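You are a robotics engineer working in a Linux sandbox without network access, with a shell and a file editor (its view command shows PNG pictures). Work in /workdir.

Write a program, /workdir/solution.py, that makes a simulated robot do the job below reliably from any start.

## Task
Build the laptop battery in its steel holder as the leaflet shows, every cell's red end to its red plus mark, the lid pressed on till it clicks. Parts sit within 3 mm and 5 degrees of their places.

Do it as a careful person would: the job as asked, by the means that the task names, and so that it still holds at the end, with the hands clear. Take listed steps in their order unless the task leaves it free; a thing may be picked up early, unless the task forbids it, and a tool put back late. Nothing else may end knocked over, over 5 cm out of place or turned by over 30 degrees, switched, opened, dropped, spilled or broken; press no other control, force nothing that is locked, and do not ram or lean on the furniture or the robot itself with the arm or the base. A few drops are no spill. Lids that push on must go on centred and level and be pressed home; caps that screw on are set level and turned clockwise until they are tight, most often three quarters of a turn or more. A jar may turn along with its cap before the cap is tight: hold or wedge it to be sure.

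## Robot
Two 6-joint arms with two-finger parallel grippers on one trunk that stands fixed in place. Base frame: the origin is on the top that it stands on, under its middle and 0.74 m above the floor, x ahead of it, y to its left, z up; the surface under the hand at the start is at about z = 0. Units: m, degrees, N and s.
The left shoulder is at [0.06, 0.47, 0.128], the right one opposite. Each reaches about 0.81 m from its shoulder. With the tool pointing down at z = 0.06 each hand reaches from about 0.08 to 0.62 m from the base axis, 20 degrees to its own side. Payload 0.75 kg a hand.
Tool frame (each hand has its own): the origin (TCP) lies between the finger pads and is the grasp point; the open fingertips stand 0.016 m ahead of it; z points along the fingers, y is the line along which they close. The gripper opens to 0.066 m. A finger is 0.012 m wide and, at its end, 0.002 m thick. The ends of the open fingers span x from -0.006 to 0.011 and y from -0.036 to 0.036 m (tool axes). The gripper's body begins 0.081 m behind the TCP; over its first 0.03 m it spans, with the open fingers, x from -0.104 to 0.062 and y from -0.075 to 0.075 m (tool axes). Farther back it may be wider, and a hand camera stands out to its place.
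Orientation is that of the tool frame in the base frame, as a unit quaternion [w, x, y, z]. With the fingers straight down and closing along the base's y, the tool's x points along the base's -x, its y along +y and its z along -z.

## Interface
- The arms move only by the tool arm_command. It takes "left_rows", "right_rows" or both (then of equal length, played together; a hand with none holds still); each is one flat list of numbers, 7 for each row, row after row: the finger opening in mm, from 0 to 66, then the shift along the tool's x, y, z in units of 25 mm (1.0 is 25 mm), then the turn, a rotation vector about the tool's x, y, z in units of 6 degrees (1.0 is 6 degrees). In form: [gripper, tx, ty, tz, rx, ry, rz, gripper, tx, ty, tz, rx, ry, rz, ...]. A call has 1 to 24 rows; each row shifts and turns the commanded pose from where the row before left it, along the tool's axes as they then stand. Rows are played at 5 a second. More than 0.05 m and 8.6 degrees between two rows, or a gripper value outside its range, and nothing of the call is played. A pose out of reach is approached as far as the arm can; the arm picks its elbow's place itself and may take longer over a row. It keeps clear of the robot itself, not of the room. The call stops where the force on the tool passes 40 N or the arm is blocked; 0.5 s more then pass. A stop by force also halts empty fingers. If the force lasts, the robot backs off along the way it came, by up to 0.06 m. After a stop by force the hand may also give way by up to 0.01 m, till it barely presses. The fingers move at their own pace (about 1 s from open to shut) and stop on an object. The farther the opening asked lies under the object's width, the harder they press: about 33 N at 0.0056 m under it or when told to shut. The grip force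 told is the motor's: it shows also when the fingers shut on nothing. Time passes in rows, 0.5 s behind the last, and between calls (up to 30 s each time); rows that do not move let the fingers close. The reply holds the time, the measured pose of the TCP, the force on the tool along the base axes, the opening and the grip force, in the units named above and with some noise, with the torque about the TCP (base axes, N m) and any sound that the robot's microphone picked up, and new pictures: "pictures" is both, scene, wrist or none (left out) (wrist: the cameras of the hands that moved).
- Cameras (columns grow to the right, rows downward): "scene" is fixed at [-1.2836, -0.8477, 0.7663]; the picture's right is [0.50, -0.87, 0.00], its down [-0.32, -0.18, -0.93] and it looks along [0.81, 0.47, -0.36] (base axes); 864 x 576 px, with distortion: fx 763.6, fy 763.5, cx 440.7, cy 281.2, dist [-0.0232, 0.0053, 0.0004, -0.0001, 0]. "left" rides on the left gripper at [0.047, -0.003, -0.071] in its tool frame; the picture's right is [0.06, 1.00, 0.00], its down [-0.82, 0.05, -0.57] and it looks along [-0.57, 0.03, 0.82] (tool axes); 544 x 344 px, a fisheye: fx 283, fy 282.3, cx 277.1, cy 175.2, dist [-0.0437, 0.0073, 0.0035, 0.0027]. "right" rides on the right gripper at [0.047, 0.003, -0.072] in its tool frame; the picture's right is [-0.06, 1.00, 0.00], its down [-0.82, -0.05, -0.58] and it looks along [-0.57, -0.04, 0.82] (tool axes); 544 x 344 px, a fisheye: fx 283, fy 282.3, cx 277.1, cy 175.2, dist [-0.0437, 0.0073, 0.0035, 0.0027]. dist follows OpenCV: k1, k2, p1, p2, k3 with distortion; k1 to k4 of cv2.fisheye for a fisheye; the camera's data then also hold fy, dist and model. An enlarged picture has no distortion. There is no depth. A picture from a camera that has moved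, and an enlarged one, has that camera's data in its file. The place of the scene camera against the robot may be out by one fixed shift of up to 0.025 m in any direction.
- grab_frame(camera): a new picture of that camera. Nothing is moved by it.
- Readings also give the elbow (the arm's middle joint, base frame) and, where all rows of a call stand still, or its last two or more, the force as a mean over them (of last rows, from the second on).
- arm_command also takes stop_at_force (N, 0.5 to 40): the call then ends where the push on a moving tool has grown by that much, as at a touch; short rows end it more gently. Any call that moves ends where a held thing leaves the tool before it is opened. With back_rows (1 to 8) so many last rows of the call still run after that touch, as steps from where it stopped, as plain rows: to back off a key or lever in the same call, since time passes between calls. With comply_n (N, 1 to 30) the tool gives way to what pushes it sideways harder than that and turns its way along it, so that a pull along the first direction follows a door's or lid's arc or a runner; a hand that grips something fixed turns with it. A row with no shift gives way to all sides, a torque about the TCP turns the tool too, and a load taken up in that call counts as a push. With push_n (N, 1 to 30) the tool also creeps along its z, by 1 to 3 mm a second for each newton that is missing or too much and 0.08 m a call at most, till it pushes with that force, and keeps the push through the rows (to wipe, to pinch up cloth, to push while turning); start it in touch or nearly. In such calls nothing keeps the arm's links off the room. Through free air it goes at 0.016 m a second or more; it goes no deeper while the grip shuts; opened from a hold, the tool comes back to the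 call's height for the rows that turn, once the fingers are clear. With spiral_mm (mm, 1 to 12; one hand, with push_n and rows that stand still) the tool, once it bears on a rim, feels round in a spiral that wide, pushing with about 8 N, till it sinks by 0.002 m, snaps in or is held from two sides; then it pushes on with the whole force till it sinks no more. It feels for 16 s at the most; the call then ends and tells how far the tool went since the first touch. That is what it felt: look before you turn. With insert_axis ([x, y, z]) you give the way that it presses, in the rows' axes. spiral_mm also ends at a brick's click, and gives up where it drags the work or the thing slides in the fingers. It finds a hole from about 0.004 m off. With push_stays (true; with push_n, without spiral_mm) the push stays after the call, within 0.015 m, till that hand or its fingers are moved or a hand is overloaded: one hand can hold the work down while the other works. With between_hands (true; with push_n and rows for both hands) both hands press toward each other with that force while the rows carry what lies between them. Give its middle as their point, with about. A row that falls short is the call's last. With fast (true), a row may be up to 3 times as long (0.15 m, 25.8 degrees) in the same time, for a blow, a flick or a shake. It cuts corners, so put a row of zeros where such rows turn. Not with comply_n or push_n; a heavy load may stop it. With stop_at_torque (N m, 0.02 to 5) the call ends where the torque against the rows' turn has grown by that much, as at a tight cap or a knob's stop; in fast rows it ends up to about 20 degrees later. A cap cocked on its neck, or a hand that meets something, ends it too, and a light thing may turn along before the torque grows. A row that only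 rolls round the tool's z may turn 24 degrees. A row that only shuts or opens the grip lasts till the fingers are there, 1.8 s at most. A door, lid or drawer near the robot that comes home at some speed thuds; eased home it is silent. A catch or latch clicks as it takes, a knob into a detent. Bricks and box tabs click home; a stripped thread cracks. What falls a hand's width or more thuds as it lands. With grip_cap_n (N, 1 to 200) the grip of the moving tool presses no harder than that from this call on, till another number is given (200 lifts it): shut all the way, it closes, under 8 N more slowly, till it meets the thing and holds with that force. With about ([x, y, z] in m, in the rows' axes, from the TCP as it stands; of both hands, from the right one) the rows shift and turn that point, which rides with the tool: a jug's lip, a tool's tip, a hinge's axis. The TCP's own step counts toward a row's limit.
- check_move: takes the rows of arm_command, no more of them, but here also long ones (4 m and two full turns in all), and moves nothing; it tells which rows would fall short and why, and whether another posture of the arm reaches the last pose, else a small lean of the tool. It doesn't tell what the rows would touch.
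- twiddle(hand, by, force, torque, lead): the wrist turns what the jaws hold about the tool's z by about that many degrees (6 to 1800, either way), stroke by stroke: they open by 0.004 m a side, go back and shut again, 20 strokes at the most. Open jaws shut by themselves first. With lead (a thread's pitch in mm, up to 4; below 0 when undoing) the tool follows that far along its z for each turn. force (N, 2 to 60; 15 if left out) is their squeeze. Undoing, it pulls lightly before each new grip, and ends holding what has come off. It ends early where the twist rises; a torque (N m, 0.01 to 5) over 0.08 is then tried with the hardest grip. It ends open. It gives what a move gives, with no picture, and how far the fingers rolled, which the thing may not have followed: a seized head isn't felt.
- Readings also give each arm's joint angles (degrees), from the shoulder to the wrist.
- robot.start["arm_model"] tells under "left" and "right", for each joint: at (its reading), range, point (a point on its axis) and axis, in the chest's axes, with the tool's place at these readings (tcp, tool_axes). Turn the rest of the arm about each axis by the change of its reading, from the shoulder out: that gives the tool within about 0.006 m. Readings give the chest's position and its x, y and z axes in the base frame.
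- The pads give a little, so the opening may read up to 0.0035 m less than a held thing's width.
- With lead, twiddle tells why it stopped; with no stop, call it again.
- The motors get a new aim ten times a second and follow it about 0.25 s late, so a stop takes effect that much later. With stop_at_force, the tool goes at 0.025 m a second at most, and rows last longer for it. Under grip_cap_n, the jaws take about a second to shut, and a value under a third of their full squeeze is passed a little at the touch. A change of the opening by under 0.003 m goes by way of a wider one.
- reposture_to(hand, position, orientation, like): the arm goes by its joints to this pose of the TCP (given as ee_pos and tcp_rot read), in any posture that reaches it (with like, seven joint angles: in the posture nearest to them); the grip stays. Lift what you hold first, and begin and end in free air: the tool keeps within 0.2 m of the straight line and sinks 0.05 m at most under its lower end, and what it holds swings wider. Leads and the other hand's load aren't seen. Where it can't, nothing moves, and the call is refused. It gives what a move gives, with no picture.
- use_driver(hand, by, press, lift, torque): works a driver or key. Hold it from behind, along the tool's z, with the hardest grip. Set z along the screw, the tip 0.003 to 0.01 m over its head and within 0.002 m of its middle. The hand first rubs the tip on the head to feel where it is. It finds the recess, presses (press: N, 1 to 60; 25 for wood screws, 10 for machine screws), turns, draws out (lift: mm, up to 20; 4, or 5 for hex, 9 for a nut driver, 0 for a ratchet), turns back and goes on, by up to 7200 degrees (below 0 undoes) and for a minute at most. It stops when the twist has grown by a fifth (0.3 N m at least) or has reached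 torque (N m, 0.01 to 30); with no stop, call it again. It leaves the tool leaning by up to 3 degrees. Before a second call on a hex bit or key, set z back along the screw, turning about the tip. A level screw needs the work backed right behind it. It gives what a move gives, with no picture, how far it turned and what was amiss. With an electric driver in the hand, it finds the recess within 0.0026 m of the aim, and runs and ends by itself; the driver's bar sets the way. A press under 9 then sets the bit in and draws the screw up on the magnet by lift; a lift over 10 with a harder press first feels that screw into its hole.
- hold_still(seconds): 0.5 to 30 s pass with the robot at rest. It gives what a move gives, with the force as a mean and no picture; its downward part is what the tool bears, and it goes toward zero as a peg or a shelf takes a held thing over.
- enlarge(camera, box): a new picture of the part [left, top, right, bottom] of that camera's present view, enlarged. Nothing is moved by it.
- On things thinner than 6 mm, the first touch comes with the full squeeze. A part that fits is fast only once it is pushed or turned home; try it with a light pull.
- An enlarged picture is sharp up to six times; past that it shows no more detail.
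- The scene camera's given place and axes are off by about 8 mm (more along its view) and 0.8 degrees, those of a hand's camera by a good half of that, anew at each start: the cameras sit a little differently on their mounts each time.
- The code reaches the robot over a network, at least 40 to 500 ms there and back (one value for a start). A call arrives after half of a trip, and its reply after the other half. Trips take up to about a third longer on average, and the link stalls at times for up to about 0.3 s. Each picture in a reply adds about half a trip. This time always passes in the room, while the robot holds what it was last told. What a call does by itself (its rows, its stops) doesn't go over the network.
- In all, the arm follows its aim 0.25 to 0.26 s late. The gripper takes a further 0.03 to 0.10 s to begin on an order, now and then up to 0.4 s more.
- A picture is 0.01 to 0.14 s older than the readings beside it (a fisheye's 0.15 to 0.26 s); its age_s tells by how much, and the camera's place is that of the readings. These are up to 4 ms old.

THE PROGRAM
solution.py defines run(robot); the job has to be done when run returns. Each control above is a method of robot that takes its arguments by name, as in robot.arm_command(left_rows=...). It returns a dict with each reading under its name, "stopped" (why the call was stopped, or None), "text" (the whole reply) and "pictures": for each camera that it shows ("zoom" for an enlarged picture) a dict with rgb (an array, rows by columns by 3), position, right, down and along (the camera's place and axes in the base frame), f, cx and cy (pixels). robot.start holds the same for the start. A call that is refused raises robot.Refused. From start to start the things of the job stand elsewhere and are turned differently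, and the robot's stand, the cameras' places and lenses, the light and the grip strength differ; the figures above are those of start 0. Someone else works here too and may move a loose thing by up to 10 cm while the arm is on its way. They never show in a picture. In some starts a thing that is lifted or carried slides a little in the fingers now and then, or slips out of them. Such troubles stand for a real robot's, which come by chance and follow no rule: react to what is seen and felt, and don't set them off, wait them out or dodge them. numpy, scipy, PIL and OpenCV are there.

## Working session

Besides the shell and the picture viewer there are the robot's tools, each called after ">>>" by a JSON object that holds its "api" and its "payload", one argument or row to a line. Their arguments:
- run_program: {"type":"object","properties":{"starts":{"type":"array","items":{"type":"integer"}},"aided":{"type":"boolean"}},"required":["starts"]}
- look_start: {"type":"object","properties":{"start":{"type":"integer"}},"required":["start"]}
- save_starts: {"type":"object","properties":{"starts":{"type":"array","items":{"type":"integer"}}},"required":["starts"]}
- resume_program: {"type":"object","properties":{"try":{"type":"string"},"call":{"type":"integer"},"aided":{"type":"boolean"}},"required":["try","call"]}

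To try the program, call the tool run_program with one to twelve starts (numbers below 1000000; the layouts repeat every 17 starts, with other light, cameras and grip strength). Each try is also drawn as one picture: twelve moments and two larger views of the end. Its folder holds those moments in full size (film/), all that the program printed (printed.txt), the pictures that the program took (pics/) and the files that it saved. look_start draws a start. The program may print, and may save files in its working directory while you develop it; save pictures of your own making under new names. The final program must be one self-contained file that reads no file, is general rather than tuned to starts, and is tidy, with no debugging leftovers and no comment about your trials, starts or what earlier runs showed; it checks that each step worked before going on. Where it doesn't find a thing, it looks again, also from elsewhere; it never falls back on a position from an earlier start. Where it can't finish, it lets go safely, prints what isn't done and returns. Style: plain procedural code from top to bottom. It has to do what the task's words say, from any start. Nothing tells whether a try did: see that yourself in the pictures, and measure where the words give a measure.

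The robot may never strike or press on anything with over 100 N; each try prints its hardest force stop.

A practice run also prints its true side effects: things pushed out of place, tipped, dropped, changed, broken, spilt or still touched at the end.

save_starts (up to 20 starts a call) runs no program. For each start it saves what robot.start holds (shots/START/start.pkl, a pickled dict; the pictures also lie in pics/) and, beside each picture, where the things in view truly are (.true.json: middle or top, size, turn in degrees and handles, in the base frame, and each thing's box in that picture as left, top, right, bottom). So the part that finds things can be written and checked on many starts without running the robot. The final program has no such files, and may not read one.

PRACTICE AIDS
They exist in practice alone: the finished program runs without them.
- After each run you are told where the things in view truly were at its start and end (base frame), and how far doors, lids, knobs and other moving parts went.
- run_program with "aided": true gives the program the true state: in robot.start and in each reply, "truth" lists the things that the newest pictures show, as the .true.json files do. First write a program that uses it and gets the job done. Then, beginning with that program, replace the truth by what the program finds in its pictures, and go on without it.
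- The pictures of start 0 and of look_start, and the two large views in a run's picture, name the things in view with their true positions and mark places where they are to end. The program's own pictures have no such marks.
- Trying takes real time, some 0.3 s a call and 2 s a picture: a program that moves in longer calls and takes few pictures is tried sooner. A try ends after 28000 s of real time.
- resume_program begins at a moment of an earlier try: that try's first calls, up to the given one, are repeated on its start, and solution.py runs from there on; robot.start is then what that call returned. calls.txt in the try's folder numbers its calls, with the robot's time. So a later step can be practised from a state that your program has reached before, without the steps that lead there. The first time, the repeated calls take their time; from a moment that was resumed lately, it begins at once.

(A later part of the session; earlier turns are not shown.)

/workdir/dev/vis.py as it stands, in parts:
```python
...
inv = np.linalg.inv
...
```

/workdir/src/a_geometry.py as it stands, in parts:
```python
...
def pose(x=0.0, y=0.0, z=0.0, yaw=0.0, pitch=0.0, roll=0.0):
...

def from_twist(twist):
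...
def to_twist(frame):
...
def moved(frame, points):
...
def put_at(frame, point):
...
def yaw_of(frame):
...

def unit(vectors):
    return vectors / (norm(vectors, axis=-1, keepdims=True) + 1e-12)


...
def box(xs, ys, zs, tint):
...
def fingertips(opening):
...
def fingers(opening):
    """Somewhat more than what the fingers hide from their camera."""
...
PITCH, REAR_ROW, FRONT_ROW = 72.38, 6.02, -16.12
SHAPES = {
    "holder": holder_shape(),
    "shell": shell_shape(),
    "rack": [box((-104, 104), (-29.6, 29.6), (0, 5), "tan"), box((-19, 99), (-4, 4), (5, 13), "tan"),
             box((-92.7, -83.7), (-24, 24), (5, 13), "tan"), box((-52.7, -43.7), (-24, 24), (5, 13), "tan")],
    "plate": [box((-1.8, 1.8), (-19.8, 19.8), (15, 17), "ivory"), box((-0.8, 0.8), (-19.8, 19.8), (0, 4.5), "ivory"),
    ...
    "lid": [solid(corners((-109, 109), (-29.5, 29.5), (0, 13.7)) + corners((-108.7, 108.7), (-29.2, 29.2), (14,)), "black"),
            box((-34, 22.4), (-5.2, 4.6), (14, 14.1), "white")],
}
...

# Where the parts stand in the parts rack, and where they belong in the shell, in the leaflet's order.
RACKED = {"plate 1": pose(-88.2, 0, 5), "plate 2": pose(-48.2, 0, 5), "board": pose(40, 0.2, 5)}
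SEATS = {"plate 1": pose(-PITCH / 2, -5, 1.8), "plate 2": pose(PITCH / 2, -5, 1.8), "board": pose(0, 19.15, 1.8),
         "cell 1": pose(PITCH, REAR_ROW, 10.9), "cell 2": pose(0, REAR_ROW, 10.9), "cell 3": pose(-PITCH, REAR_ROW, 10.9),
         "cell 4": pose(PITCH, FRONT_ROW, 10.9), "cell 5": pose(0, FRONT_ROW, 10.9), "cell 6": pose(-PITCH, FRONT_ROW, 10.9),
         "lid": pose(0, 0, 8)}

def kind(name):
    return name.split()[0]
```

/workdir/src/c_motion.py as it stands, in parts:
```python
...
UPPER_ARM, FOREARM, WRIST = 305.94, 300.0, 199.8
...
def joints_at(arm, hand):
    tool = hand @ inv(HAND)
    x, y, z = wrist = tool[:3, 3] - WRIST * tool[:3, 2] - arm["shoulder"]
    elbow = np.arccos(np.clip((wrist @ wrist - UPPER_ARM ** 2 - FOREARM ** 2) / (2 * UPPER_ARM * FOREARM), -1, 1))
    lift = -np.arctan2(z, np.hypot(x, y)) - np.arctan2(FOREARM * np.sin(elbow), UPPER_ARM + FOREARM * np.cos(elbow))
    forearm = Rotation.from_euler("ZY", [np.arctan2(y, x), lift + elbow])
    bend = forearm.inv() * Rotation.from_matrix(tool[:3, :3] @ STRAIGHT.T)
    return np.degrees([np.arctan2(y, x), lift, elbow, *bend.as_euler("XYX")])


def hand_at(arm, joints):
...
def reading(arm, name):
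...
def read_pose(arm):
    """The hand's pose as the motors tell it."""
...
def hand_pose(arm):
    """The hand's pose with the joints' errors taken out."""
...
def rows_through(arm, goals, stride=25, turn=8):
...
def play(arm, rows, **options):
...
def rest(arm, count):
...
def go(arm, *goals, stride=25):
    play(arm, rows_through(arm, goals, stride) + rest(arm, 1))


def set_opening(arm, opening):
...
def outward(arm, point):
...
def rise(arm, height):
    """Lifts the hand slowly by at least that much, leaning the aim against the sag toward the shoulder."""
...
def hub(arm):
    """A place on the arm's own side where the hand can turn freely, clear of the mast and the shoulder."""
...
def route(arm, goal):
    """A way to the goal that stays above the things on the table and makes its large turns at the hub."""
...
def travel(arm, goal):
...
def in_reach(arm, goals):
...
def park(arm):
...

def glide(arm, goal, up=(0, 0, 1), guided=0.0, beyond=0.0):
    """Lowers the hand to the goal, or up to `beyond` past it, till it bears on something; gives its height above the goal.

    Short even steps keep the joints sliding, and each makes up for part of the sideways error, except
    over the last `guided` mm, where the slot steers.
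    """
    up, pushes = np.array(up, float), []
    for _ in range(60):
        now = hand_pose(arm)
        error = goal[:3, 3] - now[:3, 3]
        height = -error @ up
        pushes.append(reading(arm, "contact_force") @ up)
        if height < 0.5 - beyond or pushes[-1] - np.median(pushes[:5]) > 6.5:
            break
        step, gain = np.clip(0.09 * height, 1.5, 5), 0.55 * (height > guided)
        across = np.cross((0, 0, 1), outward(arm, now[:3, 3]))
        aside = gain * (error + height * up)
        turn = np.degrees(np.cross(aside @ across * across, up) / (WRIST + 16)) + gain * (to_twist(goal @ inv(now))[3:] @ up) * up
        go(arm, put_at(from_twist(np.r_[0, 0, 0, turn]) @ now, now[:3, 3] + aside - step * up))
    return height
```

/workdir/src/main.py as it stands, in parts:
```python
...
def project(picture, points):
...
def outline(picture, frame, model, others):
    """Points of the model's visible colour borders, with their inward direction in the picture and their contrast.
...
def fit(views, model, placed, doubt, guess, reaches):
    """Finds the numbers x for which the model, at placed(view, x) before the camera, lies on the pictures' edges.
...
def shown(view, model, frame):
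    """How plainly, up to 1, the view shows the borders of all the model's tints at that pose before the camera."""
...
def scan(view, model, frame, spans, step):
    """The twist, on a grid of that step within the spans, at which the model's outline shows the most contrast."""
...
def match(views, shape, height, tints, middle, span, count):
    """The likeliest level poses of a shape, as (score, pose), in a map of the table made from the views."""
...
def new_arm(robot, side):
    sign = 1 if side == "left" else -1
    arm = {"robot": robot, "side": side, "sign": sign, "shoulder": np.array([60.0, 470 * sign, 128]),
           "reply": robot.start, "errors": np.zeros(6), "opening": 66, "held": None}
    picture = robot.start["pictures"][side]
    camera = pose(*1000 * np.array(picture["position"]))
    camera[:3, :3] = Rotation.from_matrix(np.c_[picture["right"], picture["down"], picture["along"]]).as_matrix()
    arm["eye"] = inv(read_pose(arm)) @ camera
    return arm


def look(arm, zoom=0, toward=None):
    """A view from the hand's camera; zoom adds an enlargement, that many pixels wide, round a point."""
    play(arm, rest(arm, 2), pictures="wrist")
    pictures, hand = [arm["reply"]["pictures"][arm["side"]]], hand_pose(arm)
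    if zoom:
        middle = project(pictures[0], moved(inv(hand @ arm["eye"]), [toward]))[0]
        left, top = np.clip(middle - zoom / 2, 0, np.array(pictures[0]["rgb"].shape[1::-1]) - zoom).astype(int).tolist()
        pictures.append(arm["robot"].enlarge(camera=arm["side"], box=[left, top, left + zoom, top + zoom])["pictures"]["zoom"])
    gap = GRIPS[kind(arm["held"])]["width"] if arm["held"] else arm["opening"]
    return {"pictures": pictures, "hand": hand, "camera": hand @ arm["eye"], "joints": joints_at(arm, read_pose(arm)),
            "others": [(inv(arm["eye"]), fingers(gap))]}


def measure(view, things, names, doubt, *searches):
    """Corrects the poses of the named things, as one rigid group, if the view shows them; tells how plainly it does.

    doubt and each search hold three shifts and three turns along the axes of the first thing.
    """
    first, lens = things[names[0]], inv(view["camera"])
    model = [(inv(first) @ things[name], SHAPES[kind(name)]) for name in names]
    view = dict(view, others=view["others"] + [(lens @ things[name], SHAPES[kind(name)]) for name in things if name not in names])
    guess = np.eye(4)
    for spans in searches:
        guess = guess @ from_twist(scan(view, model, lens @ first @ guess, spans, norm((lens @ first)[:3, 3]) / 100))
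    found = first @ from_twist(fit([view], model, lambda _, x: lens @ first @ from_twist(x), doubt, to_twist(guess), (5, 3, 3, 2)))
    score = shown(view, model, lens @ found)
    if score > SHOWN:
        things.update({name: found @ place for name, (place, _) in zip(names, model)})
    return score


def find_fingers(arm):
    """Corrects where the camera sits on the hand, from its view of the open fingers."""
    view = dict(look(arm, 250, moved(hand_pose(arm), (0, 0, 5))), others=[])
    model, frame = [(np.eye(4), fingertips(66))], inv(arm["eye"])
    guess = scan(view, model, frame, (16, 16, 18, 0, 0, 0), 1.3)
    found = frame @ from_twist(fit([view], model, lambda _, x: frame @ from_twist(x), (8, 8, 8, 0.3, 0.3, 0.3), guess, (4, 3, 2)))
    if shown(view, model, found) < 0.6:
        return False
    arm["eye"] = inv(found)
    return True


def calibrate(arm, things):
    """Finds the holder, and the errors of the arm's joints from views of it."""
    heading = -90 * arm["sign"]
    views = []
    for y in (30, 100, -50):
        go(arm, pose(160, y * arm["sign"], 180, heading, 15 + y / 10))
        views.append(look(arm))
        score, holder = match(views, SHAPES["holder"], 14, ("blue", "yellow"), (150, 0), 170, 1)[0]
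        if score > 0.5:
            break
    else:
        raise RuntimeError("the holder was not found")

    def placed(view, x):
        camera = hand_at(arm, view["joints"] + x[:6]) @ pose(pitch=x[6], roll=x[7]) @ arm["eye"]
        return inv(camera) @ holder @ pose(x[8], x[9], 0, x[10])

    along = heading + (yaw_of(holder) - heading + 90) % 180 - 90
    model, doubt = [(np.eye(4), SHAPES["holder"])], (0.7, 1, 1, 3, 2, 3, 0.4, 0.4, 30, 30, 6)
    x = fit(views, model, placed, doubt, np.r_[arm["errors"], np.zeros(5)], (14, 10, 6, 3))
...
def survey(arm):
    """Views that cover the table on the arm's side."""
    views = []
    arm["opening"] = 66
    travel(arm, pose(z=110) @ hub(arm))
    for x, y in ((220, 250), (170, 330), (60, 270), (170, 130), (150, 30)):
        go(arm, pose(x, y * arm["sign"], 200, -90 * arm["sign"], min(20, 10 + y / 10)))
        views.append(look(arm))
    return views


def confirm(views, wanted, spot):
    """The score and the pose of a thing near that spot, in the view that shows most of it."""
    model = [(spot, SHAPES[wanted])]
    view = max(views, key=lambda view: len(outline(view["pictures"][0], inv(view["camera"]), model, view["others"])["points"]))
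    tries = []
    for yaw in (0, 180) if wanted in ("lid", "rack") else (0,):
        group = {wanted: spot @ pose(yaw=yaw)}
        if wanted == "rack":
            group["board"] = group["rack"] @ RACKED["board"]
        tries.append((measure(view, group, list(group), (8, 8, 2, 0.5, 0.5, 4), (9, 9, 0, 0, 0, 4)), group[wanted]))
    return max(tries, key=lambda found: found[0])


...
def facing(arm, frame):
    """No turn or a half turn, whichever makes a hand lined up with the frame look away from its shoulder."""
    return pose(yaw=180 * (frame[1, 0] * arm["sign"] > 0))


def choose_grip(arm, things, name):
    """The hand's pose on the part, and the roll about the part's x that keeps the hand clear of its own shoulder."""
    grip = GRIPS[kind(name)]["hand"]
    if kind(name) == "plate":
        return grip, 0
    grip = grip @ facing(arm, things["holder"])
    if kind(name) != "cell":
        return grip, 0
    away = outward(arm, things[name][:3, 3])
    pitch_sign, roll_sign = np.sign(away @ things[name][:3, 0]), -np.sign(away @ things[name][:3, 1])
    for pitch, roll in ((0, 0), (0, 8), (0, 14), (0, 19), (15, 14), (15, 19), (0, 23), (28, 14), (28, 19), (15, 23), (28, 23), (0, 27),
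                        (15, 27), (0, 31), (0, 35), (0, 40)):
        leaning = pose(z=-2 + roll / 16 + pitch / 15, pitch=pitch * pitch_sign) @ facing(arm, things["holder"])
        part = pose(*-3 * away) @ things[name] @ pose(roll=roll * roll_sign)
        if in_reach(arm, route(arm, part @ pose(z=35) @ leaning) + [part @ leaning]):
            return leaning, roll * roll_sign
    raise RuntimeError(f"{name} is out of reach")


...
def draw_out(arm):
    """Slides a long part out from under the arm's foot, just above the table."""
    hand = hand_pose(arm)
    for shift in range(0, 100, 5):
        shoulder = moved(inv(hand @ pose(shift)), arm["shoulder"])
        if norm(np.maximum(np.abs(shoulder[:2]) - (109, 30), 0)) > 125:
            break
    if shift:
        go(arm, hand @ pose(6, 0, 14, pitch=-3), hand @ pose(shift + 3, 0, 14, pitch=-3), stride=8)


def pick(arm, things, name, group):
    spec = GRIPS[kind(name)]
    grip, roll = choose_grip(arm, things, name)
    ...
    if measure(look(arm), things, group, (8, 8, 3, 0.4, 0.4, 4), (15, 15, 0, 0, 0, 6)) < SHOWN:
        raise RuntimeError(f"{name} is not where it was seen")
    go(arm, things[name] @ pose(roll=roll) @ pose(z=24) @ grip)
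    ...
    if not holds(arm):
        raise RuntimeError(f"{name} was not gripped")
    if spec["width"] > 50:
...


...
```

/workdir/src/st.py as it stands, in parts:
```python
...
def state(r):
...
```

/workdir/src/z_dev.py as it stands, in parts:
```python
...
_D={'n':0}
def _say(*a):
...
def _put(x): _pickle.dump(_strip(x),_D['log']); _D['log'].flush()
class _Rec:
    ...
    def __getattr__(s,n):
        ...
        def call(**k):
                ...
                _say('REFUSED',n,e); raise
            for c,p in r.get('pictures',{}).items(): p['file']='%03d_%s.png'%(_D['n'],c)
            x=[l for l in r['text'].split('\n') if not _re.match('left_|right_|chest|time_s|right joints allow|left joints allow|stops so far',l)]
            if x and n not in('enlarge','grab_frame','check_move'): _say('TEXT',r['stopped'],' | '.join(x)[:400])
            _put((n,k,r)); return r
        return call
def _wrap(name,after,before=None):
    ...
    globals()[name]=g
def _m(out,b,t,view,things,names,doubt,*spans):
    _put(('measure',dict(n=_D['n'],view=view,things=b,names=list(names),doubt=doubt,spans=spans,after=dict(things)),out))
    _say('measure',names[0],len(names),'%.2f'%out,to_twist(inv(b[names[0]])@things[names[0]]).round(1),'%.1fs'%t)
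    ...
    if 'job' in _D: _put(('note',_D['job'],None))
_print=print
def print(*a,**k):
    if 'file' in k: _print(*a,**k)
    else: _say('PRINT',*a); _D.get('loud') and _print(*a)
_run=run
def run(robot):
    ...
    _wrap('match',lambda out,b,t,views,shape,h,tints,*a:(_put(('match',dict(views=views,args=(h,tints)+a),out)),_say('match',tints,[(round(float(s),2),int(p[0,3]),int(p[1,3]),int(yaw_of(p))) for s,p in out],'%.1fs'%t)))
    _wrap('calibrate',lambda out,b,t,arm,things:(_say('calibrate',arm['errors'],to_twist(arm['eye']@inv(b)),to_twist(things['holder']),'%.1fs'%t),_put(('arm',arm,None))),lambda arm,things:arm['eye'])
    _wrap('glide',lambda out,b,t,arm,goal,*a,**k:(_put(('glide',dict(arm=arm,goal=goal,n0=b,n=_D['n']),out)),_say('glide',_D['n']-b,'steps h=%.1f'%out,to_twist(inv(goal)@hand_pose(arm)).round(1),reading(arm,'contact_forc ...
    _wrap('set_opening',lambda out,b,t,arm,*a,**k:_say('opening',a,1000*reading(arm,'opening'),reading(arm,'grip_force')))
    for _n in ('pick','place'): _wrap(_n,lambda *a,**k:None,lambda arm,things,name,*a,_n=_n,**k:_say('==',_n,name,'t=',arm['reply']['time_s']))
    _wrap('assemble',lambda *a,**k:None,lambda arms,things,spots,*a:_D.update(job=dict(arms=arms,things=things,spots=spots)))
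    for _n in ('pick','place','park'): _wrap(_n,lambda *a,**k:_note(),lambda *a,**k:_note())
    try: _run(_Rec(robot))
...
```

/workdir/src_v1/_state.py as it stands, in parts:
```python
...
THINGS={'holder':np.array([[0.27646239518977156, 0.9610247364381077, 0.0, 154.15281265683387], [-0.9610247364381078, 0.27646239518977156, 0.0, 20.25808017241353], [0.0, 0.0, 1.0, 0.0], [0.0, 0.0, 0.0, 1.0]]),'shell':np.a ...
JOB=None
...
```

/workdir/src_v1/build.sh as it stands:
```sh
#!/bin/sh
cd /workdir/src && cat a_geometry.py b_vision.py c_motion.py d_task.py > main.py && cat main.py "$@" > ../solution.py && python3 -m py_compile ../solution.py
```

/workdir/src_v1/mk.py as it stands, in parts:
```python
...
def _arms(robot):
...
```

View /workdir/pics/m1.png

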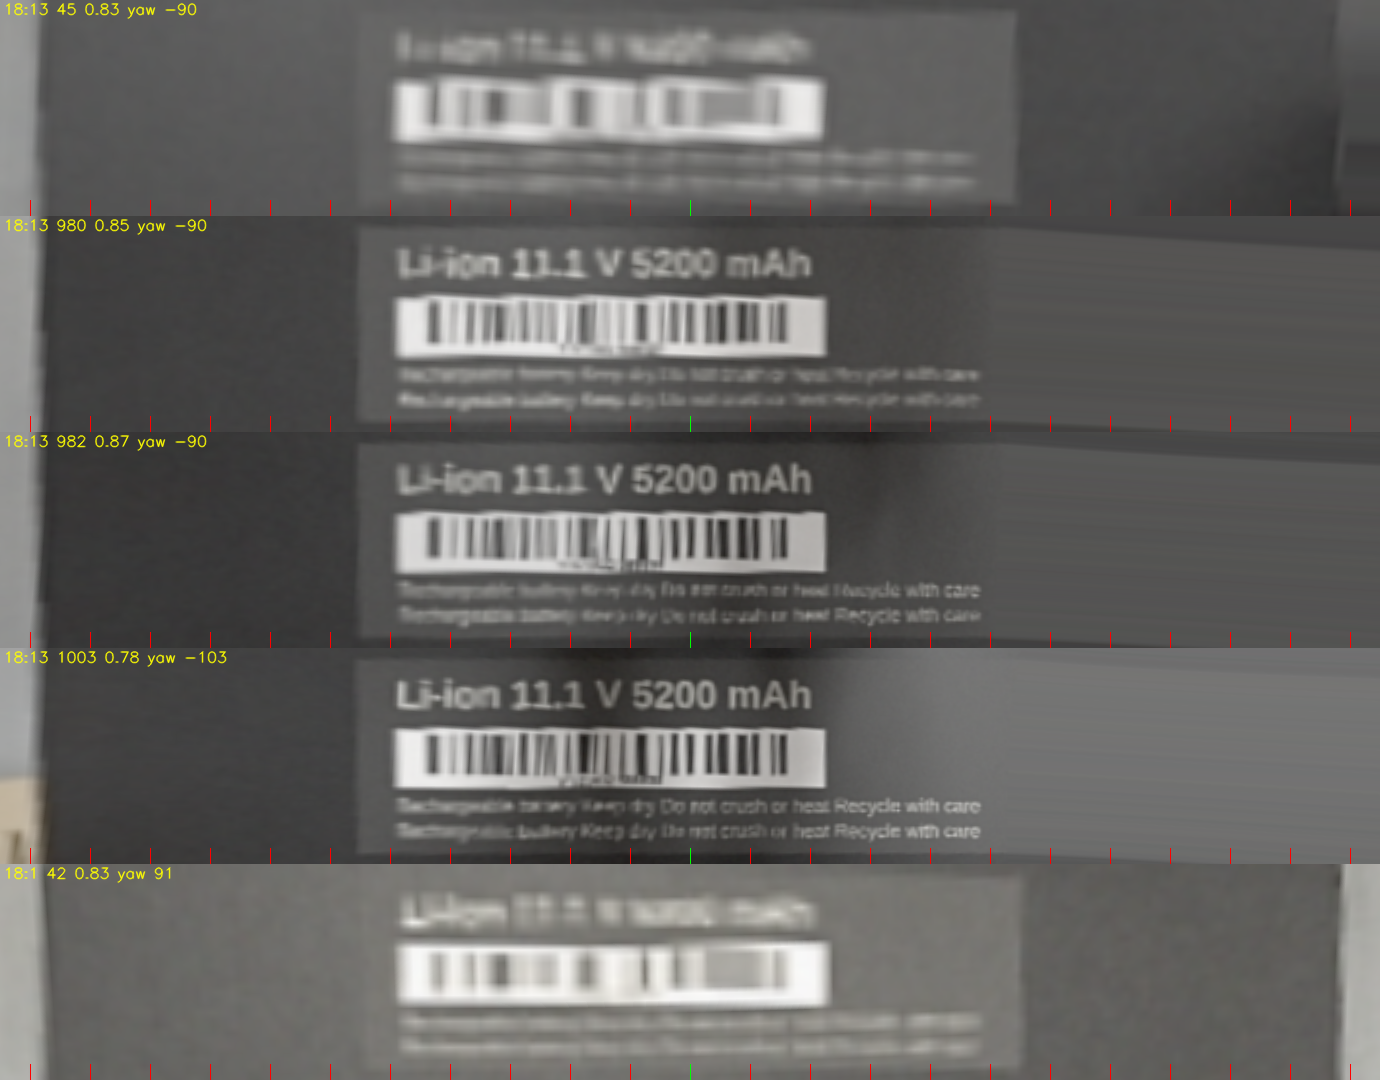

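```bash
cd /workdir && cp -r src src_v2 && cd src && python3 - <<'E'
s=open('a_geometry.py').read()
s=s.replace('box((-34, 22.4), (-5.2, 4.6)','box((-49.2, 22.5), (-5.2, 4.6)')
s=s.replace('''# Where the parts stand in the parts rack, and where they belong in the shell, in the leaflet's order.''','''# Where the parts stand in the parts rack, and where they belong on the holder, in the leaflet's order.''')
a=s.index('SEATS = {'); b=s.index('\n\n\ndef kind')
s=s[:a]+'''SEATS = {"shell": pose(0, 0, 12), "plate 1": pose(-PITCH / 2, -5, 13.8), "plate 2": pose(PITCH / 2, -5, 13.8),
         "board": pose(0, 19.5, 13.8),
         "cell 1": pose(PITCH, REAR_ROW, 22.9), "cell 2": pose(0, REAR_ROW, 22.9), "cell 3": pose(-PITCH, REAR_ROW, 22.9),
         "cell 4": pose(PITCH, FRONT_ROW, 22.9), "cell 5": pose(0, FRONT_ROW, 22.9), "cell 6": pose(-PITCH, FRONT_ROW, 22.9),
         "lid": pose(0, 0, 20)}'''+s[b:]
s=s.replace('''def unit(vectors):''','''def level(frame, z=0.0):
    return pose(frame[0, 3], frame[1, 3], z, yaw_of(frame))


def unit(vectors):''')
open('a_geometry.py','w').write(s)

s=open('c_motion.py').read()
s=s.replace('''    play(arm, rows_through(arm, goals, stride) + rest(arm, 1))
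''','''    play(arm, rows_through(arm, goals, stride) + rest(arm, 1))
    arm["strain"] = arm["strain"] + to_twist(inv(hand_pose(arm)) @ goals[-1])
''')
s=s[:s.index('def glide')]+'''def inch(arm, goal, way, step, gain=0.55):
    """One short step along the way, which also makes up for part of the error across it.

    Errors that are smaller than the jerk of a sticking joint are left alone.
    """
    now = hand_pose(arm)
    error, up = goal[:3, 3] - now[:3, 3], now[:3, 2]
    error -= error @ way * way
    across = np.cross((0, 0, 1), outward(arm, now[:3, 3]))
    swing, twist = error @ across, to_twist(goal @ inv(now))[3:] @ up
    error -= swing * across
    swing, twist = swing * (abs(swing) > 0.4), twist * (abs(twist) > 0.15)
    turn = gain * (np.degrees(np.cross(swing * across, up) / (WRIST + 16)) + twist * up)
    go(arm, put_at(from_twist(np.r_[0, 0, 0, turn]) @ now, now[:3, 3] + gain * (error + swing * across) + step * way))


def glide(arm, goal, up=(0, 0, 1), mouth=0.0, force=6.5, beyond=0.0):
    """Lowers the hand to the goal, or up to `beyond` past it, till it bears on something; gives its height above the goal.

    Just over the height `mouth` it slows down till it is lined up.
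    """
    up, forces = np.array(up, float), []
    for _ in range(70):
        error = goal[:3, 3] - hand_pose(arm)[:3, 3]
        height = -error @ up
        forces.append(reading(arm, "contact_force"))
        push = forces[-1] - np.median(forces[:7], 0)
        touching = push @ up > 2 or norm(push) > 4
        if not touching:
            arm["strain"] = np.zeros(6)
        if height < 0.5 - beyond or push @ up > force:
            break
        astray = 0 < mouth < height < mouth + 4 and norm(error + height * up) > 0.8
        inch(arm, goal, -up, 0.5 if astray else np.clip(0.09 * height, 1.5, 5), 0 if touching or height < mouth - 4 else 0.55)
    return height


def slide(arm, way, length):
    """Moves the hand sideways by that length, or till what it holds meets a wall."""
    start, free = hand_pose(arm), reading(arm, "contact_force")
    for _ in range(16):
        if (hand_pose(arm) - start)[:3, 3] @ way > length or (free - reading(arm, "contact_force")) @ way > 6:
            break
        inch(arm, start, way, 1, 0)


def ease(arm, lift=0.0):
    """Takes back what the aim has gone past the hand since it touched, so that the arm stops pushing."""
    go(arm, pose(z=lift) @ hand_pose(arm) @ from_twist(-arm["strain"]))
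    arm["strain"] = np.zeros(6)


'''
open('c_motion.py','w').write(s)
E
cat > d_task.py <<'E'
# ---------------------------------------------------------------- finding things

SHOWN = 0.35  # the least score at which a thing counts as seen
# For each kind: the height of its tell-tale colours, those colours, the height of its origin and the least score in a map.
LOOKS = {"shell": (5, ("red", "black"), 0, 0.35), "lid": (10, ("black",), 0, 0.4), "rack": (5, ("tan",), 0, 0.35),
         "cell": (15, ("green", "red"), 14, 0.4)}


def new_arm(robot, side, built):
    """An arm's state. Each arm keeps its own map of the things; both share the list of parts that are built in."""
    sign = 1 if side == "left" else -1
    arm = {"robot": robot, "side": side, "sign": sign, "shoulder": np.array([60.0, 470 * sign, 128]), "reply": robot.start,
           "errors": np.zeros(6), "strain": np.zeros(6), "opening": 66, "held": None, "things": {}, "built": built}
    picture = robot.start["pictures"][side]
    camera = pose(*1000 * np.array(picture["position"]))
    camera[:3, :3] = Rotation.from_matrix(np.c_[picture["right"], picture["down"], picture["along"]]).as_matrix()
    arm["eye"] = inv(read_pose(arm)) @ camera
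    return arm


def look(arm, zoom=0, toward=None):
    """A view from the hand's camera; zoom adds an enlargement, that many pixels wide, round a point."""
    play(arm, rest(arm, 2), pictures="wrist")
    pictures, hand = [arm["reply"]["pictures"][arm["side"]]], hand_pose(arm)
    if zoom:
        middle = project(pictures[0], moved(inv(hand @ arm["eye"]), [toward]))[0]
        left, top = np.clip(middle - zoom / 2, 0, np.array(pictures[0]["rgb"].shape[1::-1]) - zoom).astype(int).tolist()
        pictures.append(arm["robot"].enlarge(camera=arm["side"], box=[left, top, left + zoom, top + zoom])["pictures"]["zoom"])
    gap = GRIPS[kind(arm["held"])]["width"] if arm["held"] else arm["opening"]
    return {"pictures": pictures, "hand": hand, "camera": hand @ arm["eye"], "joints": joints_at(arm, read_pose(arm)),
            "others": [(inv(arm["eye"]), fingers(gap))]}


def measure(view, things, names, doubt, *searches, riders=()):
    """Corrects the poses of the named things, as one rigid group, if the view shows them; tells how plainly it does.

    doubt and each search hold three shifts and three turns along the axes of the first thing.
    Riders go along with the group and hide parts of it.
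    """
    first, lens = things[names[0]], inv(view["camera"])
    model = [(inv(first) @ things[name], SHAPES[kind(name)]) for name in names]
    model += [(inv(first) @ things[name], [dict(body, tint="hidden") for body in SHAPES[kind(name)]]) for name in riders]
    names = [*names, *riders]
    view = dict(view, others=view["others"] + [(lens @ things[name], SHAPES[kind(name)]) for name in things if name not in names])
    guess = np.eye(4)
    for spans in searches:
        guess = guess @ from_twist(scan(view, model, lens @ first @ guess, spans, norm((lens @ first)[:3, 3]) / 100))
    found = first @ from_twist(fit([view], model, lambda _, x: lens @ first @ from_twist(x), doubt, to_twist(guess), (5, 3, 3, 2)))
    score = shown(view, model, lens @ found)
    if score > SHOWN:
        things.update({name: found @ place for name, (place, _) in zip(names, model)})
    return score


def find_fingers(arm):
    """Corrects where the camera sits on the hand, from its view of the open fingers."""
    view = dict(look(arm, 250, moved(hand_pose(arm), (0, 0, 5))), others=[])
    model, frame = [(np.eye(4), fingertips(66))], inv(arm["eye"])
    guess = scan(view, model, frame, (16, 16, 18, 0, 0, 0), 1.3)
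    found = frame @ from_twist(fit([view], model, lambda _, x: frame @ from_twist(x), (8, 8, 8, 0.3, 0.3, 0.3), guess, (4, 3, 2)))
    if shown(view, model, found) < 0.6:
        return False
    arm["eye"] = inv(found)
    return True


def find_holder(arm):
    """The holder's rough pose, and the views from above that it took to find it."""
    views = []
    travel(arm, pose(z=110) @ hub(arm))
    for x, y in ((160, 30), (230, 70), (150, 120), (160, -60)):
        go(arm, pose(x, y * arm["sign"], 180, -90 * arm["sign"], 15 + y / 10))
        views.append(look(arm))
        if arm["held"]:
            views[-1]["others"].append((inv(arm["eye"]) @ arm["grasp"], SHAPES[kind(arm["held"])]))
        score, holder = match(views, SHAPES["holder"], 14, ("blue", "yellow"), (150, 0), 170, 1)[0]
        if score > 0.6:
            return holder, views
    raise RuntimeError("the holder was not found")


def calibrate(arm):
    """Finds the holder, and the errors of the arm's joints from views of it."""
    holder, views = find_holder(arm)
    views = views[-1:]

    def placed(view, x):
        camera = hand_at(arm, view["joints"] + x[:6]) @ pose(pitch=x[6], roll=x[7]) @ arm["eye"]
        return inv(camera) @ holder @ pose(x[8], x[9], 0, x[10])

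    model, doubt = [(np.eye(4), SHAPES["holder"])], (0.7, 1, 1, 3, 2, 3, 0.4, 0.4, 30, 30, 6)
    x = fit(views, model, placed, doubt, np.r_[arm["errors"], np.zeros(5)], (14, 10, 6, 3))
    fingers_found = False
    for spot in (pose(10, 0, 110), pose(20, 0, 45), pose(-45, 0, 55), pose(0, 0, 75, 60 * arm["sign"])):
        arm["errors"] = x[:6]
        go(arm, holder @ pose(x[8], x[9]) @ facing(arm, holder) @ spot)
        fingers_found = fingers_found or find_fingers(arm)
        views.append(look(arm))
        x = fit(views, model, placed, doubt, x, (24, 16, 10, 6, 3, 2))
        if min(shown(view, model, placed(view, x)) for view in views) < 0.6:
            raise RuntimeError("the holder is not where it was seen")
    if not fingers_found:
        raise RuntimeError(f"the {arm['side']} camera does not show its fingers")
    arm["errors"], arm["eye"] = x[:6], pose(pitch=x[6], roll=x[7]) @ arm["eye"]
    arm["things"]["holder"] = holder @ pose(x[8], x[9], 0, x[10])


def survey(arm):
    """Views that cover the table on the arm's side."""
    views = []
    arm["opening"] = 66
    travel(arm, pose(z=110) @ hub(arm))
    for x, y in ((220, 250), (170, 330), (60, 270), (170, 130), (150, 30)):
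        go(arm, pose(x, y * arm["sign"], 200, -90 * arm["sign"], min(20, 10 + y / 10)))
        views.append(look(arm))
    return views


def confirm(views, wanted, spot):
    """The score and the pose of a thing near that spot, in the view that shows most of it."""
    model = [(spot, SHAPES[wanted])]
    view = max(views, key=lambda view: len(outline(view["pictures"][0], inv(view["camera"]), model, view["others"])["points"]))
    tries = []
    for yaw in (0, 180) if wanted in ("lid", "rack") else (0,):
        group = {wanted: spot @ pose(yaw=yaw)}
        if wanted == "rack":
            group["board"] = group["rack"] @ RACKED["board"]
        tries.append((measure(view, group, list(group), (8, 8, 2, 0.5, 0.5, 4), (9, 9, 0, 0, 0, 4)), group[wanted]))
    return max(tries, key=lambda found: found[0])


def spot_things(arm, views, wanted):
    """The poses of the loose things of that kind that the views show, the plainest first."""
    height, tints, base, least = LOOKS[wanted]
    found = match(views, SHAPES[wanted], height, tints, (140, 170 * arm["sign"]), 320, 9 if wanted == "cell" else 4)
    found = [confirm(views, wanted, pose(z=base) @ spot) for score, spot in found if score > least]
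    spots = [seat_of(arm, name) for name in arm["built"] if kind(name) == wanted]
    count = len(spots)
    for score, spot in sorted(found, key=lambda found: -found[0]):
        if score > 0.62 and all(norm(spot[:2, 3] - other[:2, 3]) > 14 for other in spots):
            spots.append(spot)
    return spots[count:]


def take_stock(arm):
    """Makes the arm's map of the loose things anew."""
    views, things = survey(arm), arm["things"]
    loose = [name for name in SEATS if name not in arm["built"]]
    for name in loose + ["rack"]:
        things.pop(name, None)
    for wanted in LOOKS:
        names = [name for name in loose + ["rack"] * ("board" in loose) if kind(name) == wanted]
        if names:
            things.update(zip(names, sorted(spot_things(arm, views, wanted)[:len(names)], key=lambda spot: abs(spot[1, 3]))))
    if "rack" in things:
        things.update({name: things["rack"] @ RACKED[name] for name in loose if name in RACKED})


def seat_of(arm, name):
    return arm["things"]["holder"] @ SEATS[name]


def see_holder(arm, view, span=0, doubt=(4, 4, 1, 0.3, 0.3, 2)):
    """Corrects the pose of the holder and of what is built in; tells whether the view shows them."""
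    things = dict(arm["things"], holder=level(arm["things"]["holder"]))
    things.update({name: things["holder"] @ SEATS[name] for name in arm["built"]})
    score = measure(view, things, ["holder"] + arm["built"][:1], doubt, (span, span, 0, 0, 0, span / 6), riders=arm["built"][1:])
    if score > 0.6:
        arm["things"].update(things)
    return score > 0.6


def see_held(arm, view):
    """Corrects how the held part lies in the fingers."""
    name = arm["held"]
    held = {name: view["hand"] @ arm["grasp"]}
    measure(view, held, [name], *GRIPS[kind(name)]["slip"])
    arm["things"][name], arm["grasp"] = held[name], inv(view["hand"]) @ held[name]


# ---------------------------------------------------------------- taking a part

# For each kind: the hand's pose on it; the width held; the openings to take it and to let it go; the height over its
# seat at which it enters; the push that shows that it has landed; how it may move in the fingers and how it may lie
# in its seat (a doubt and a search for each); the width of the enlargements.
GRIPS = {"shell": {"hand": pose(z=6.5), "width": 55.3, "open": 66, "free": 66, "mouth": 8, "force": 6.5, "zoom": 0,
                   "slip": ((3, 0.2, 1.5, 1, 4, 1), (8, 0, 0, 0, 8, 0)), "play": ((2, 2, 2, 3, 2, 1), (3, 3, 4, 0, 0, 0))},
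         "plate": {"hand": pose(z=11.5, yaw=90), "width": 3.6, "open": 16, "free": 30, "mouth": 10, "force": 3, "zoom": 190,
                   "slip": ((0.2, 3, 1, 2, 0.7, 0.7), (0, 9, 0, 0, 0, 0)), "play": ((1, 2, 2, 4, 4, 1), (3, 3, 4, 0, 0, 0))},
         "board": {"hand": pose(0, 2.4, 11.8), "width": 6.4, "open": 18, "free": 22, "mouth": 10, "force": 3.5, "zoom": 190,
                   "slip": ((3, 0.2, 1, 1, 0.05, 1), (8, 0, 0, 0, 0, 0)), "play": ((2, 1, 2, 4, 1, 1), (3, 2, 4, 0, 0, 0))},
         "cell": {"hand": pose(z=-2), "width": 18, "open": 25, "free": 21.5, "mouth": 0, "force": 6.5, "zoom": 190,
                  "slip": ((3, 0.2, 1.5, 0.01, 4, 1), (8, 0, 0, 0, 8, 0)), "play": ((0.02, 1, 4, 0.01, 8, 1), (0, 2, 7, 0, 12, 0))},
         "lid": {"hand": pose(z=7), "width": 59, "open": 66, "free": 66, "mouth": 7, "force": 5, "zoom": 0,
                 "slip": ((3, 0.2, 1.5, 1, 4, 1), (8, 0, 0, 0, 8, 0)), "play": ((2, 2, 2, 3, 2, 1), (3, 3, 4, 0, 0, 0))}}


def facing(arm, frame):
    """No turn or a half turn, whichever makes a hand lined up with the frame look away from its shoulder."""
    return pose(yaw=180 * (frame[1, 0] * arm["sign"] > 0))


def choose_grip(arm, name):
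    """The hand's pose on the part, and the roll about the part's x that keeps the hand clear of its own shoulder."""
    grip, things = GRIPS[kind(name)]["hand"], arm["things"]
    if kind(name) == "plate":
        return grip, 0
    grip = grip @ facing(arm, things["holder"])
    if kind(name) != "cell":
        return grip, 0
    away = outward(arm, things[name][:3, 3])
    pitch_sign, roll_sign = np.sign(away @ things[name][:3, 0]), -np.sign(away @ things[name][:3, 1])
    for pitch, roll in ((0, 0), (0, 8), (0, 14), (0, 19), (15, 14), (15, 19), (0, 23), (28, 14), (28, 19), (15, 23), (28, 23), (0, 27),
                        (15, 27), (0, 31), (0, 35), (0, 40)):
        leaning = pose(z=-2 + roll / 16 + pitch / 15, pitch=pitch * pitch_sign) @ facing(arm, things["holder"])
        part = pose(*-3 * away) @ things[name] @ pose(roll=roll * roll_sign)
        if in_reach(arm, route(arm, part @ pose(z=35) @ leaning) + [part @ leaning]):
            return leaning, roll * roll_sign
    raise RuntimeError(f"{name} is out of reach")


def holds(arm):
    width = GRIPS[kind(arm["held"])]["width"]
    return width - 2.4 < 1000 * reading(arm, "opening") < width + 1.5


def draw_out(arm):
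    """Slides a long part out from under the arm's foot, just above the table."""
    hand = hand_pose(arm)
    for shift in range(0, 100, 5):
        shoulder = moved(inv(hand @ pose(shift)), arm["shoulder"])
        if norm(np.maximum(np.abs(shoulder[:2]) - (109, 30), 0)) > 125:
            break
    if shift:
        go(arm, hand @ pose(6, 0, 14, pitch=-3), hand @ pose(shift + 3, 0, 14, pitch=-3), stride=8)


def is_near(first, second, distance):
    return norm(first[:3, 3] - second[:3, 3]) < distance


def pick(arm, name):
    spec, things = GRIPS[kind(name)], arm["things"]
    group = [other for other in RACKED if "rack" in things and other in things and is_near(things[other], things["rack"] @ RACKED[other], 10)]
    group = ["rack"] + group if name in group else [name]
    grip, roll = choose_grip(arm, name)
    arm["opening"] = max(spec["open"], 45)
    travel(arm, things[name] @ pose(roll=roll) @ pose(z=55) @ grip)
    if measure(look(arm), things, group, (8, 8, 3, 0.4, 0.4, 4), (15, 15, 0, 0, 0, 6)) < 0.55:
        raise RuntimeError(f"{name} is not where it was seen")
    go(arm, things[name] @ pose(roll=roll) @ pose(z=24) @ grip)
    view = look(arm, spec["zoom"] and 210, things[name][:3, 3])
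    if measure(view, things, group, (2, 2, 2, 0.4, 0.4, 1), (3, 3, 0, 0, 0, 0)) < 0.55:
        raise RuntimeError(f"{name} is not where it was seen")
    if name == "board":
        measure(view, things, [name], (2, 1, 0.5, 1, 0.1, 1), (5, 0, 0, 0, 0, 0))
    arm["opening"] = min(spec["open"], spec["free"]) if is_near(things[name], seat_of(arm, name), 15) else spec["open"]
    part = things[name] @ pose(roll=roll)
    height = glide(arm, part @ grip, part[:3, 2], force=4)
    ease(arm)
    set_opening(arm, 0)
    arm["held"], arm["grasp"] = name, inv(grip) @ pose(z=-height)
    if not holds(arm):
        raise RuntimeError(f"{name} was not gripped")
    if spec["width"] > 50:
        draw_out(arm)
    rise(arm, 15)


# ---------------------------------------------------------------- building a part in

def off_seat(arm, name):
    return to_twist(inv(seat_of(arm, name)) @ arm["things"][name])


def over_seat(arm, height):
    return pose(z=height) @ seat_of(arm, arm["held"]) @ inv(arm["grasp"])


def look_at_held(arm):
    view = look(arm, GRIPS[kind(arm["held"])]["zoom"], moved(hand_pose(arm), (-15, 0, -5)))
    see_held(arm, view)
    return view


def bring(arm):
    """Carries the held part over its seat, and follows the holder if it has been moved."""
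    wide = GRIPS[kind(arm["held"])]["width"] > 50
    for _ in range(3):
        known = arm["things"]["holder"]
        beside = pose(70 if known[0, 3] < 180 else -70, 75 * arm["sign"]) if wide else np.eye(4)
        travel(arm, beside @ over_seat(arm, 48))
        view = look(arm)
        see_held(arm, view)
        if see_holder(arm, view, 14):
            print("holder shift", to_twist(inv(known) @ arm["things"]["holder"]).round(1))
            if wide and is_near(known, arm["things"]["holder"], 5) and arm.get("sure", True):
                arm["things"]["holder"] = known
            return
        arm["things"]["holder"], arm["sure"] = find_holder(arm)[0], False
    raise RuntimeError("the holder is not where it was seen")


def lower(arm):
    """Lowers the held part into its seat; tells whether it went in."""
    name = arm["held"]
    spec = GRIPS[kind(name)]
    go(arm, over_seat(arm, 32 if kind(name) == "cell" else 27), stride=10)
    view = look_at_held(arm)
    if spec["width"] < 50:
        see_holder(arm, view)
    height = glide(arm, over_seat(arm, 0), mouth=spec["mouth"], force=spec["force"], beyond=3)
    if kind(name) != "cell":
        return height < (5 if name == "lid" else 2.8)
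    look_at_held(arm)
    off = off_seat(arm, name)
    print(name, "held", off.round(1))
    if off[2] > 9.5 or abs(off[4]) > 12:
        return False
    ease(arm)
    slide(arm, np.sign(off[4]) * seat_of(arm, name)[:3, 0], 3.5)
    return True


def let_go(arm):
    ease(arm, 1.5)
    opening, arm["held"] = GRIPS[kind(arm["held"])]["free"], None
    set_opening(arm, opening)
    rise(arm, 25)


def lean_of(arm, view, name):
    """How far the top of a plate is from over its slot, along the holder's x; zero if the view does not show it."""
    things = dict(arm["things"], **{name: seat_of(arm, name)})
    measure(view, things, [name], (1, 1, 0.02, 0.02, 6, 0.5), (4, 0, 0, 0, 0, 0))
    return moved(inv(seat_of(arm, name)) @ things[name], (0, 0, 17))[0]


def straighten(arm, name):
    """Pushes a leaning plate upright with the edge of one finger, between the rows of cells."""
    arm["opening"] = 66
    turn = facing(arm, arm["things"]["holder"])
    for _ in range(5):
        travel(arm, arm["things"]["holder"] @ pose(67 * np.sign(SEATS[name][0, 3]), 0, 55) @ turn)
        view = look(arm, 220, seat_of(arm, name)[:3, 3])
        if not see_holder(arm, view, 6):
            raise RuntimeError("the holder is not where it was seen")
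        lean = lean_of(arm, view, name)
        print(name, "lean", lean)
        if abs(lean) < 1.3:
            return
        side, seat = np.sign(lean), seat_of(arm, name)
        start = seat @ pose(17 * side, 34.5, 13.5) @ turn
        go(arm, pose(z=22) @ start)
        glide(arm, start, force=3)
        ease(arm)
        for _ in range(30):
            gap = side * moved(inv(seat), hand_pose(arm)[:3, 3])[0] - 7.5
            if gap < 3:
                lean = side * lean_of(arm, look(arm), name)
                print("gap", gap, "lean", lean)
                if gap < -1 or lean < 0.9:
                    break
            inch(arm, start, -side * seat[:3, 0], 1.5 if gap > 4.5 else 0.6)
        go(arm, seat @ pose(24 * side, 34.5, 17) @ turn, stride=4)
        rise(arm, 20)
    raise RuntimeError(f"{name} does not stay upright")


def inspect(arm, name):
    """Looks slantwise at the part just let go; tells whether it sits in its seat, and gives the view."""
    things = arm["things"]
    arm["opening"] = 66
    go(arm, put_at(hand_pose(arm), seat_of(arm, name)[:3, 3] * (1, 1, 0) + (0, 0, 58)) @ pose(-5 if kind(name) == "plate" else -45))
    things[name] = seat_of(arm, name)
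    view = look(arm, GRIPS[kind(name)]["zoom"] and 220, things[name][:3, 3])
    see_holder(arm, view, 3)
    things[name] = seat_of(arm, name)
    score = measure(view, things, [name], *GRIPS[kind(name)]["play"])
    points = np.vstack([body["points"] for body in SHAPES[kind(name)]])
    raised = (moved(inv(seat_of(arm, name)) @ things[name], points) - points)[:, 2].max()
    print(name, "seated", round(score, 2), off_seat(arm, name).round(1), round(raised, 1))
    return score > 0.5 and raised < 3.3, view


def place(arm, name):
    bring(arm)
    for _ in range(6):
        if lower(arm):
            break
        ease(arm)
        rise(arm, 30)
    else:
        raise RuntimeError(f"{name} does not go in")
    let_go(arm)
    return inspect(arm, name)


def assemble(arms, names):
    for name in names:
        arm = arms[int((arms[0]["things"]["holder"][1, 0] < 0) != (kind(name) == "cell"))]
        park(arms[arm is arms[0]])
        for _ in range(4):
            if name not in arm["things"]:
                take_stock(arm)
            if name == "lid":
                arm["opening"] = 66
                travel(arm, arm["things"]["holder"] @ facing(arm, arm["things"]["holder"]) @ pose(-67, 0, 58))
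                see_holder(arm, look(arm), 14)
            pick(arm, name)
            seated, view = place(arm, name)
            if seated:
                break
        arm["built"].append(name)
        for plate in ("plate 1", "plate 2"):
            if plate in arm["built"] and name != "lid":
                lean = lean_of(arm, view, plate)
                print(plate, "lean", lean)
                if abs(lean) > 1.3:
                    straighten(arm, plate)


def run(robot):
    built = []
    arms = [new_arm(robot, side, built) for side in ("left", "right")]
    for arm in arms:
        go(arm, pose(220, 330 * arm["sign"], 210, 0), pose(220, 330 * arm["sign"], 200, -90 * arm["sign"]))
    for arm in arms:
        park(arms[arm is arms[0]])
        calibrate(arm)
    assemble(arms, list(SEATS))
E
python3 - <<'E'
s=open('/workdir/src/z_dev.py').read()
s=s.replace("def _m(out,b,t,view,things,names,doubt,*spans):","def _m(out,b,t,view,things,names,doubt,*spans,riders=()):").replace("spans=spans,after","spans=spans,riders=list(riders),after")
a=s.index("    _wrap('calibrate'"); b=s.index("    _wrap('glide'")
s=s[:a]+"""    _wrap('calibrate',lambda out,b,t,arm:(_say('calibrate',arm['errors'],to_twist(arm['eye']@inv(b)),to_twist(arm['things']['holder']),'%.1fs'%t),_put(('arm',arm,None))),lambda arm:arm['eye'])
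    _wrap('slide',lambda out,b,t,arm,way,*a:_say('slide',_D['n']-b[0],'steps',(hand_pose(arm)-b[1])[:3,3].round(1),reading(arm,'contact_force')),lambda arm,*a:(_D['n'],hand_pose(arm)))
    _wrap('new_arm',lambda out,*a:_D.setdefault('job',[]).append(out))
"""+s[b:]
a=s.index("    for _n in ('pick','place'):"); b=s.index("    for _n in ('pick','place','park')")
s=s[:a]+"""    for _n in ('pick','place'): _wrap(_n,lambda *a,**k:None,lambda arm,name,*a,_n=_n,**k:_say('==',_n,name,'t=',arm['reply']['time_s']))
"""+s[b:]
s=s.replace("('pick','place','park')","('pick','place','park','lower')")
s=s.replace("    else: _say('PRINT',*a); ","    else: _say('PRINT',*[round(x,2) if isinstance(x,float) else x for x in a],'|',_state(a[0] if a else '')); ")
s=s.replace("            _put((n,k,r)); return r","            if 'truth' in r: _D['truth']=r['truth']\n            _put((n,k,r)); return r")
s=s.replace("_print=print\n","""def _state(about):
    T=_D.get('truth',[]); sh=[x for x in T if 'holder' in x['name']]; w=str(about).split()[0] if about else ''
    if not sh: return ''
    S=pose(*1000*np.array(sh[0]['centre']),sh[0]['yaw']); out=[]
    for x in T:
        p=moved(inv(S),1000*np.array(x['centre']))
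        if w in x['name'] and about in SEATS and norm(p[:2]-SEATS[about][:2,3])<14: out.append('(%.0f,%.0f,z%.0f,t%d)'%(*(p[:2]-SEATS[about][:2,3]),1000*x['centre'][2],x['tilt']))
    return ' '.join(out)
_print=print
""")
open('/workdir/src/z_dev.py','w').write(s)
E
cat > e2.py <<'E'
def _run(robot):
    A=_arms(robot); built=['shell','plate 1','plate 2']; arms=[A['left'],A['right']]; _D['job']=arms
    for a in arms: a.update(built=built,strain=np.zeros(6))
    arms[0].update(things={'holder':pose(136.29,13.88,0,-103.39)},opening=66,held=None)
    arm=arms[1]; arm.update(things={'holder':THINGS['holder'],'lid':JOB['spots']['lid'][0]},strain=np.array([0,0,-5.,0,0,0]))
    let_go(arm); seated,view=inspect(arm,'board'); built.append('board')
    for plate in ('plate 1','plate 2'):
        print(plate,'lean',lean_of(arm,view,plate)); straighten(arm,plate)
    assemble(arms,list(SEATS)[4:])
E
python3 mk.py 18:13 260 e2.py; grep -n "^26[01] \|^260" ../runs/018_start13/calls.txt | cut -c1-150
```

```text
260:260 372.7 s enlarge
261:261 375.6 s arm_command
```

>>> {"api": "resume_program", "payload": {
  "try": "018_start13",
  "call": 260,
  "aided": true
}}

```text
start 13: the program ran to its end; ended at 373 s after 0 calls; force stops 0; side effects: bp board is still touched; picture: runs/019_start13/film.png
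truly, at the start (base frame, m): steel battery holder middle [0.149, 0.019, 0.009], turned -102.0 degrees; lower battery shell middle [-0.009, -0.232, 0.006], turned -80.0 degrees; contact plate middle [0.192, -0.215, 0.014], turned -86.0 degrees; contact plate middle [0.195, -0.255, 0.014], turned -86.0 degrees; protection board middle [0.204, -0.343, 0.013], turned -86.0 degrees; lithium cell middle [0.063, 0.334, 0.014], turned -6.0 degrees; lithium cell middle [0.058, 0.284, 0.014], turned 174.0 degrees; lithium cell middle [0.053, 0.234, 0.014], turned -6.0 degrees; lithium cell middle [0.163, 0.323, 0.014], turned -6.0 degrees; lithium cell middle [0.157, 0.273, 0.014], turned -6.0 degrees; lithium cell middle [0.152, 0.224, 0.014], turned 174.0 degrees; battery lid middle [0.091, -0.295, 0.007], turned -89.0 degrees; leaflet middle [0.415, -0.046, 0.133], turned -72.0 degrees; slotted parts rack middle [0.199, -0.303, 0.007], turned -86.0 degrees; cell rack middle [0.108, 0.279, 0.004], turned -96.0 degrees
truly, at the end (base frame, m): steel battery holder middle [0.149, 0.019, 0.009], turned -102.0 degrees; lower battery shell middle [0.148, 0.019, 0.018], turned -102.0 degrees; contact plate middle [0.15, 0.054, 0.022], turned -102.0 degrees; contact plate middle [0.135, -0.016, 0.022], turned -102.0 degrees; protection board middle [0.169, 0.014, 0.022], turned -102.0 degrees; lithium cell middle [0.063, 0.334, 0.014], turned -6.0 degrees; lithium cell middle [0.058, 0.284, 0.014], turned 174.0 degrees; lithium cell middle [0.053, 0.234, 0.014], turned -6.0 degrees; lithium cell middle [0.163, 0.323, 0.014], turned -6.0 degrees; lithium cell middle [0.157, 0.273, 0.014], turned -6.0 degrees; lithium cell middle [0.152, 0.224, 0.014], turned 174.0 degrees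; battery lid middle [0.091, -0.295, 0.007], turned -89.0 degrees; cell rack middle [0.108, 0.279, 0.004], turned -96.0 degrees; leaflet middle [0.415, -0.046, 0.133], turned -72.0 degrees; slotted parts rack middle [0.196, -0.308, 0.007], turned -86.0 degrees
CRASH
```

```bash
cd /workdir/src && tail -5 ../runs/019_start13/dev.txt; python3 -c "
import numpy as np
exec(open('_state.py').read()); print(list(THINGS), JOB and list(JOB), JOB and {k:len(v) for k,v in JOB['spots'].items()})"
```

```text
  File "solution.py", line 1054, in _run
    arm=arms[1]; arm.update(things={'holder':THINGS['holder'],'lid':JOB['spots']['lid'][0]},strain=np.array([0,0,-5.,0,0,0]))
                                             ~~~~~~^^^^^^^^^^
KeyError: 'holder'

['board'] ['arms', 'things', 'spots'] {'shell': 0, 'rack': 0, 'lid': 1}
```

```bash
cd /workdir/src && sed -i "s/THINGS\['holder'\]/JOB['things']['holder']/" e2.py && python3 mk.py 18:13 260 e2.py
```

```text
(no output)
```

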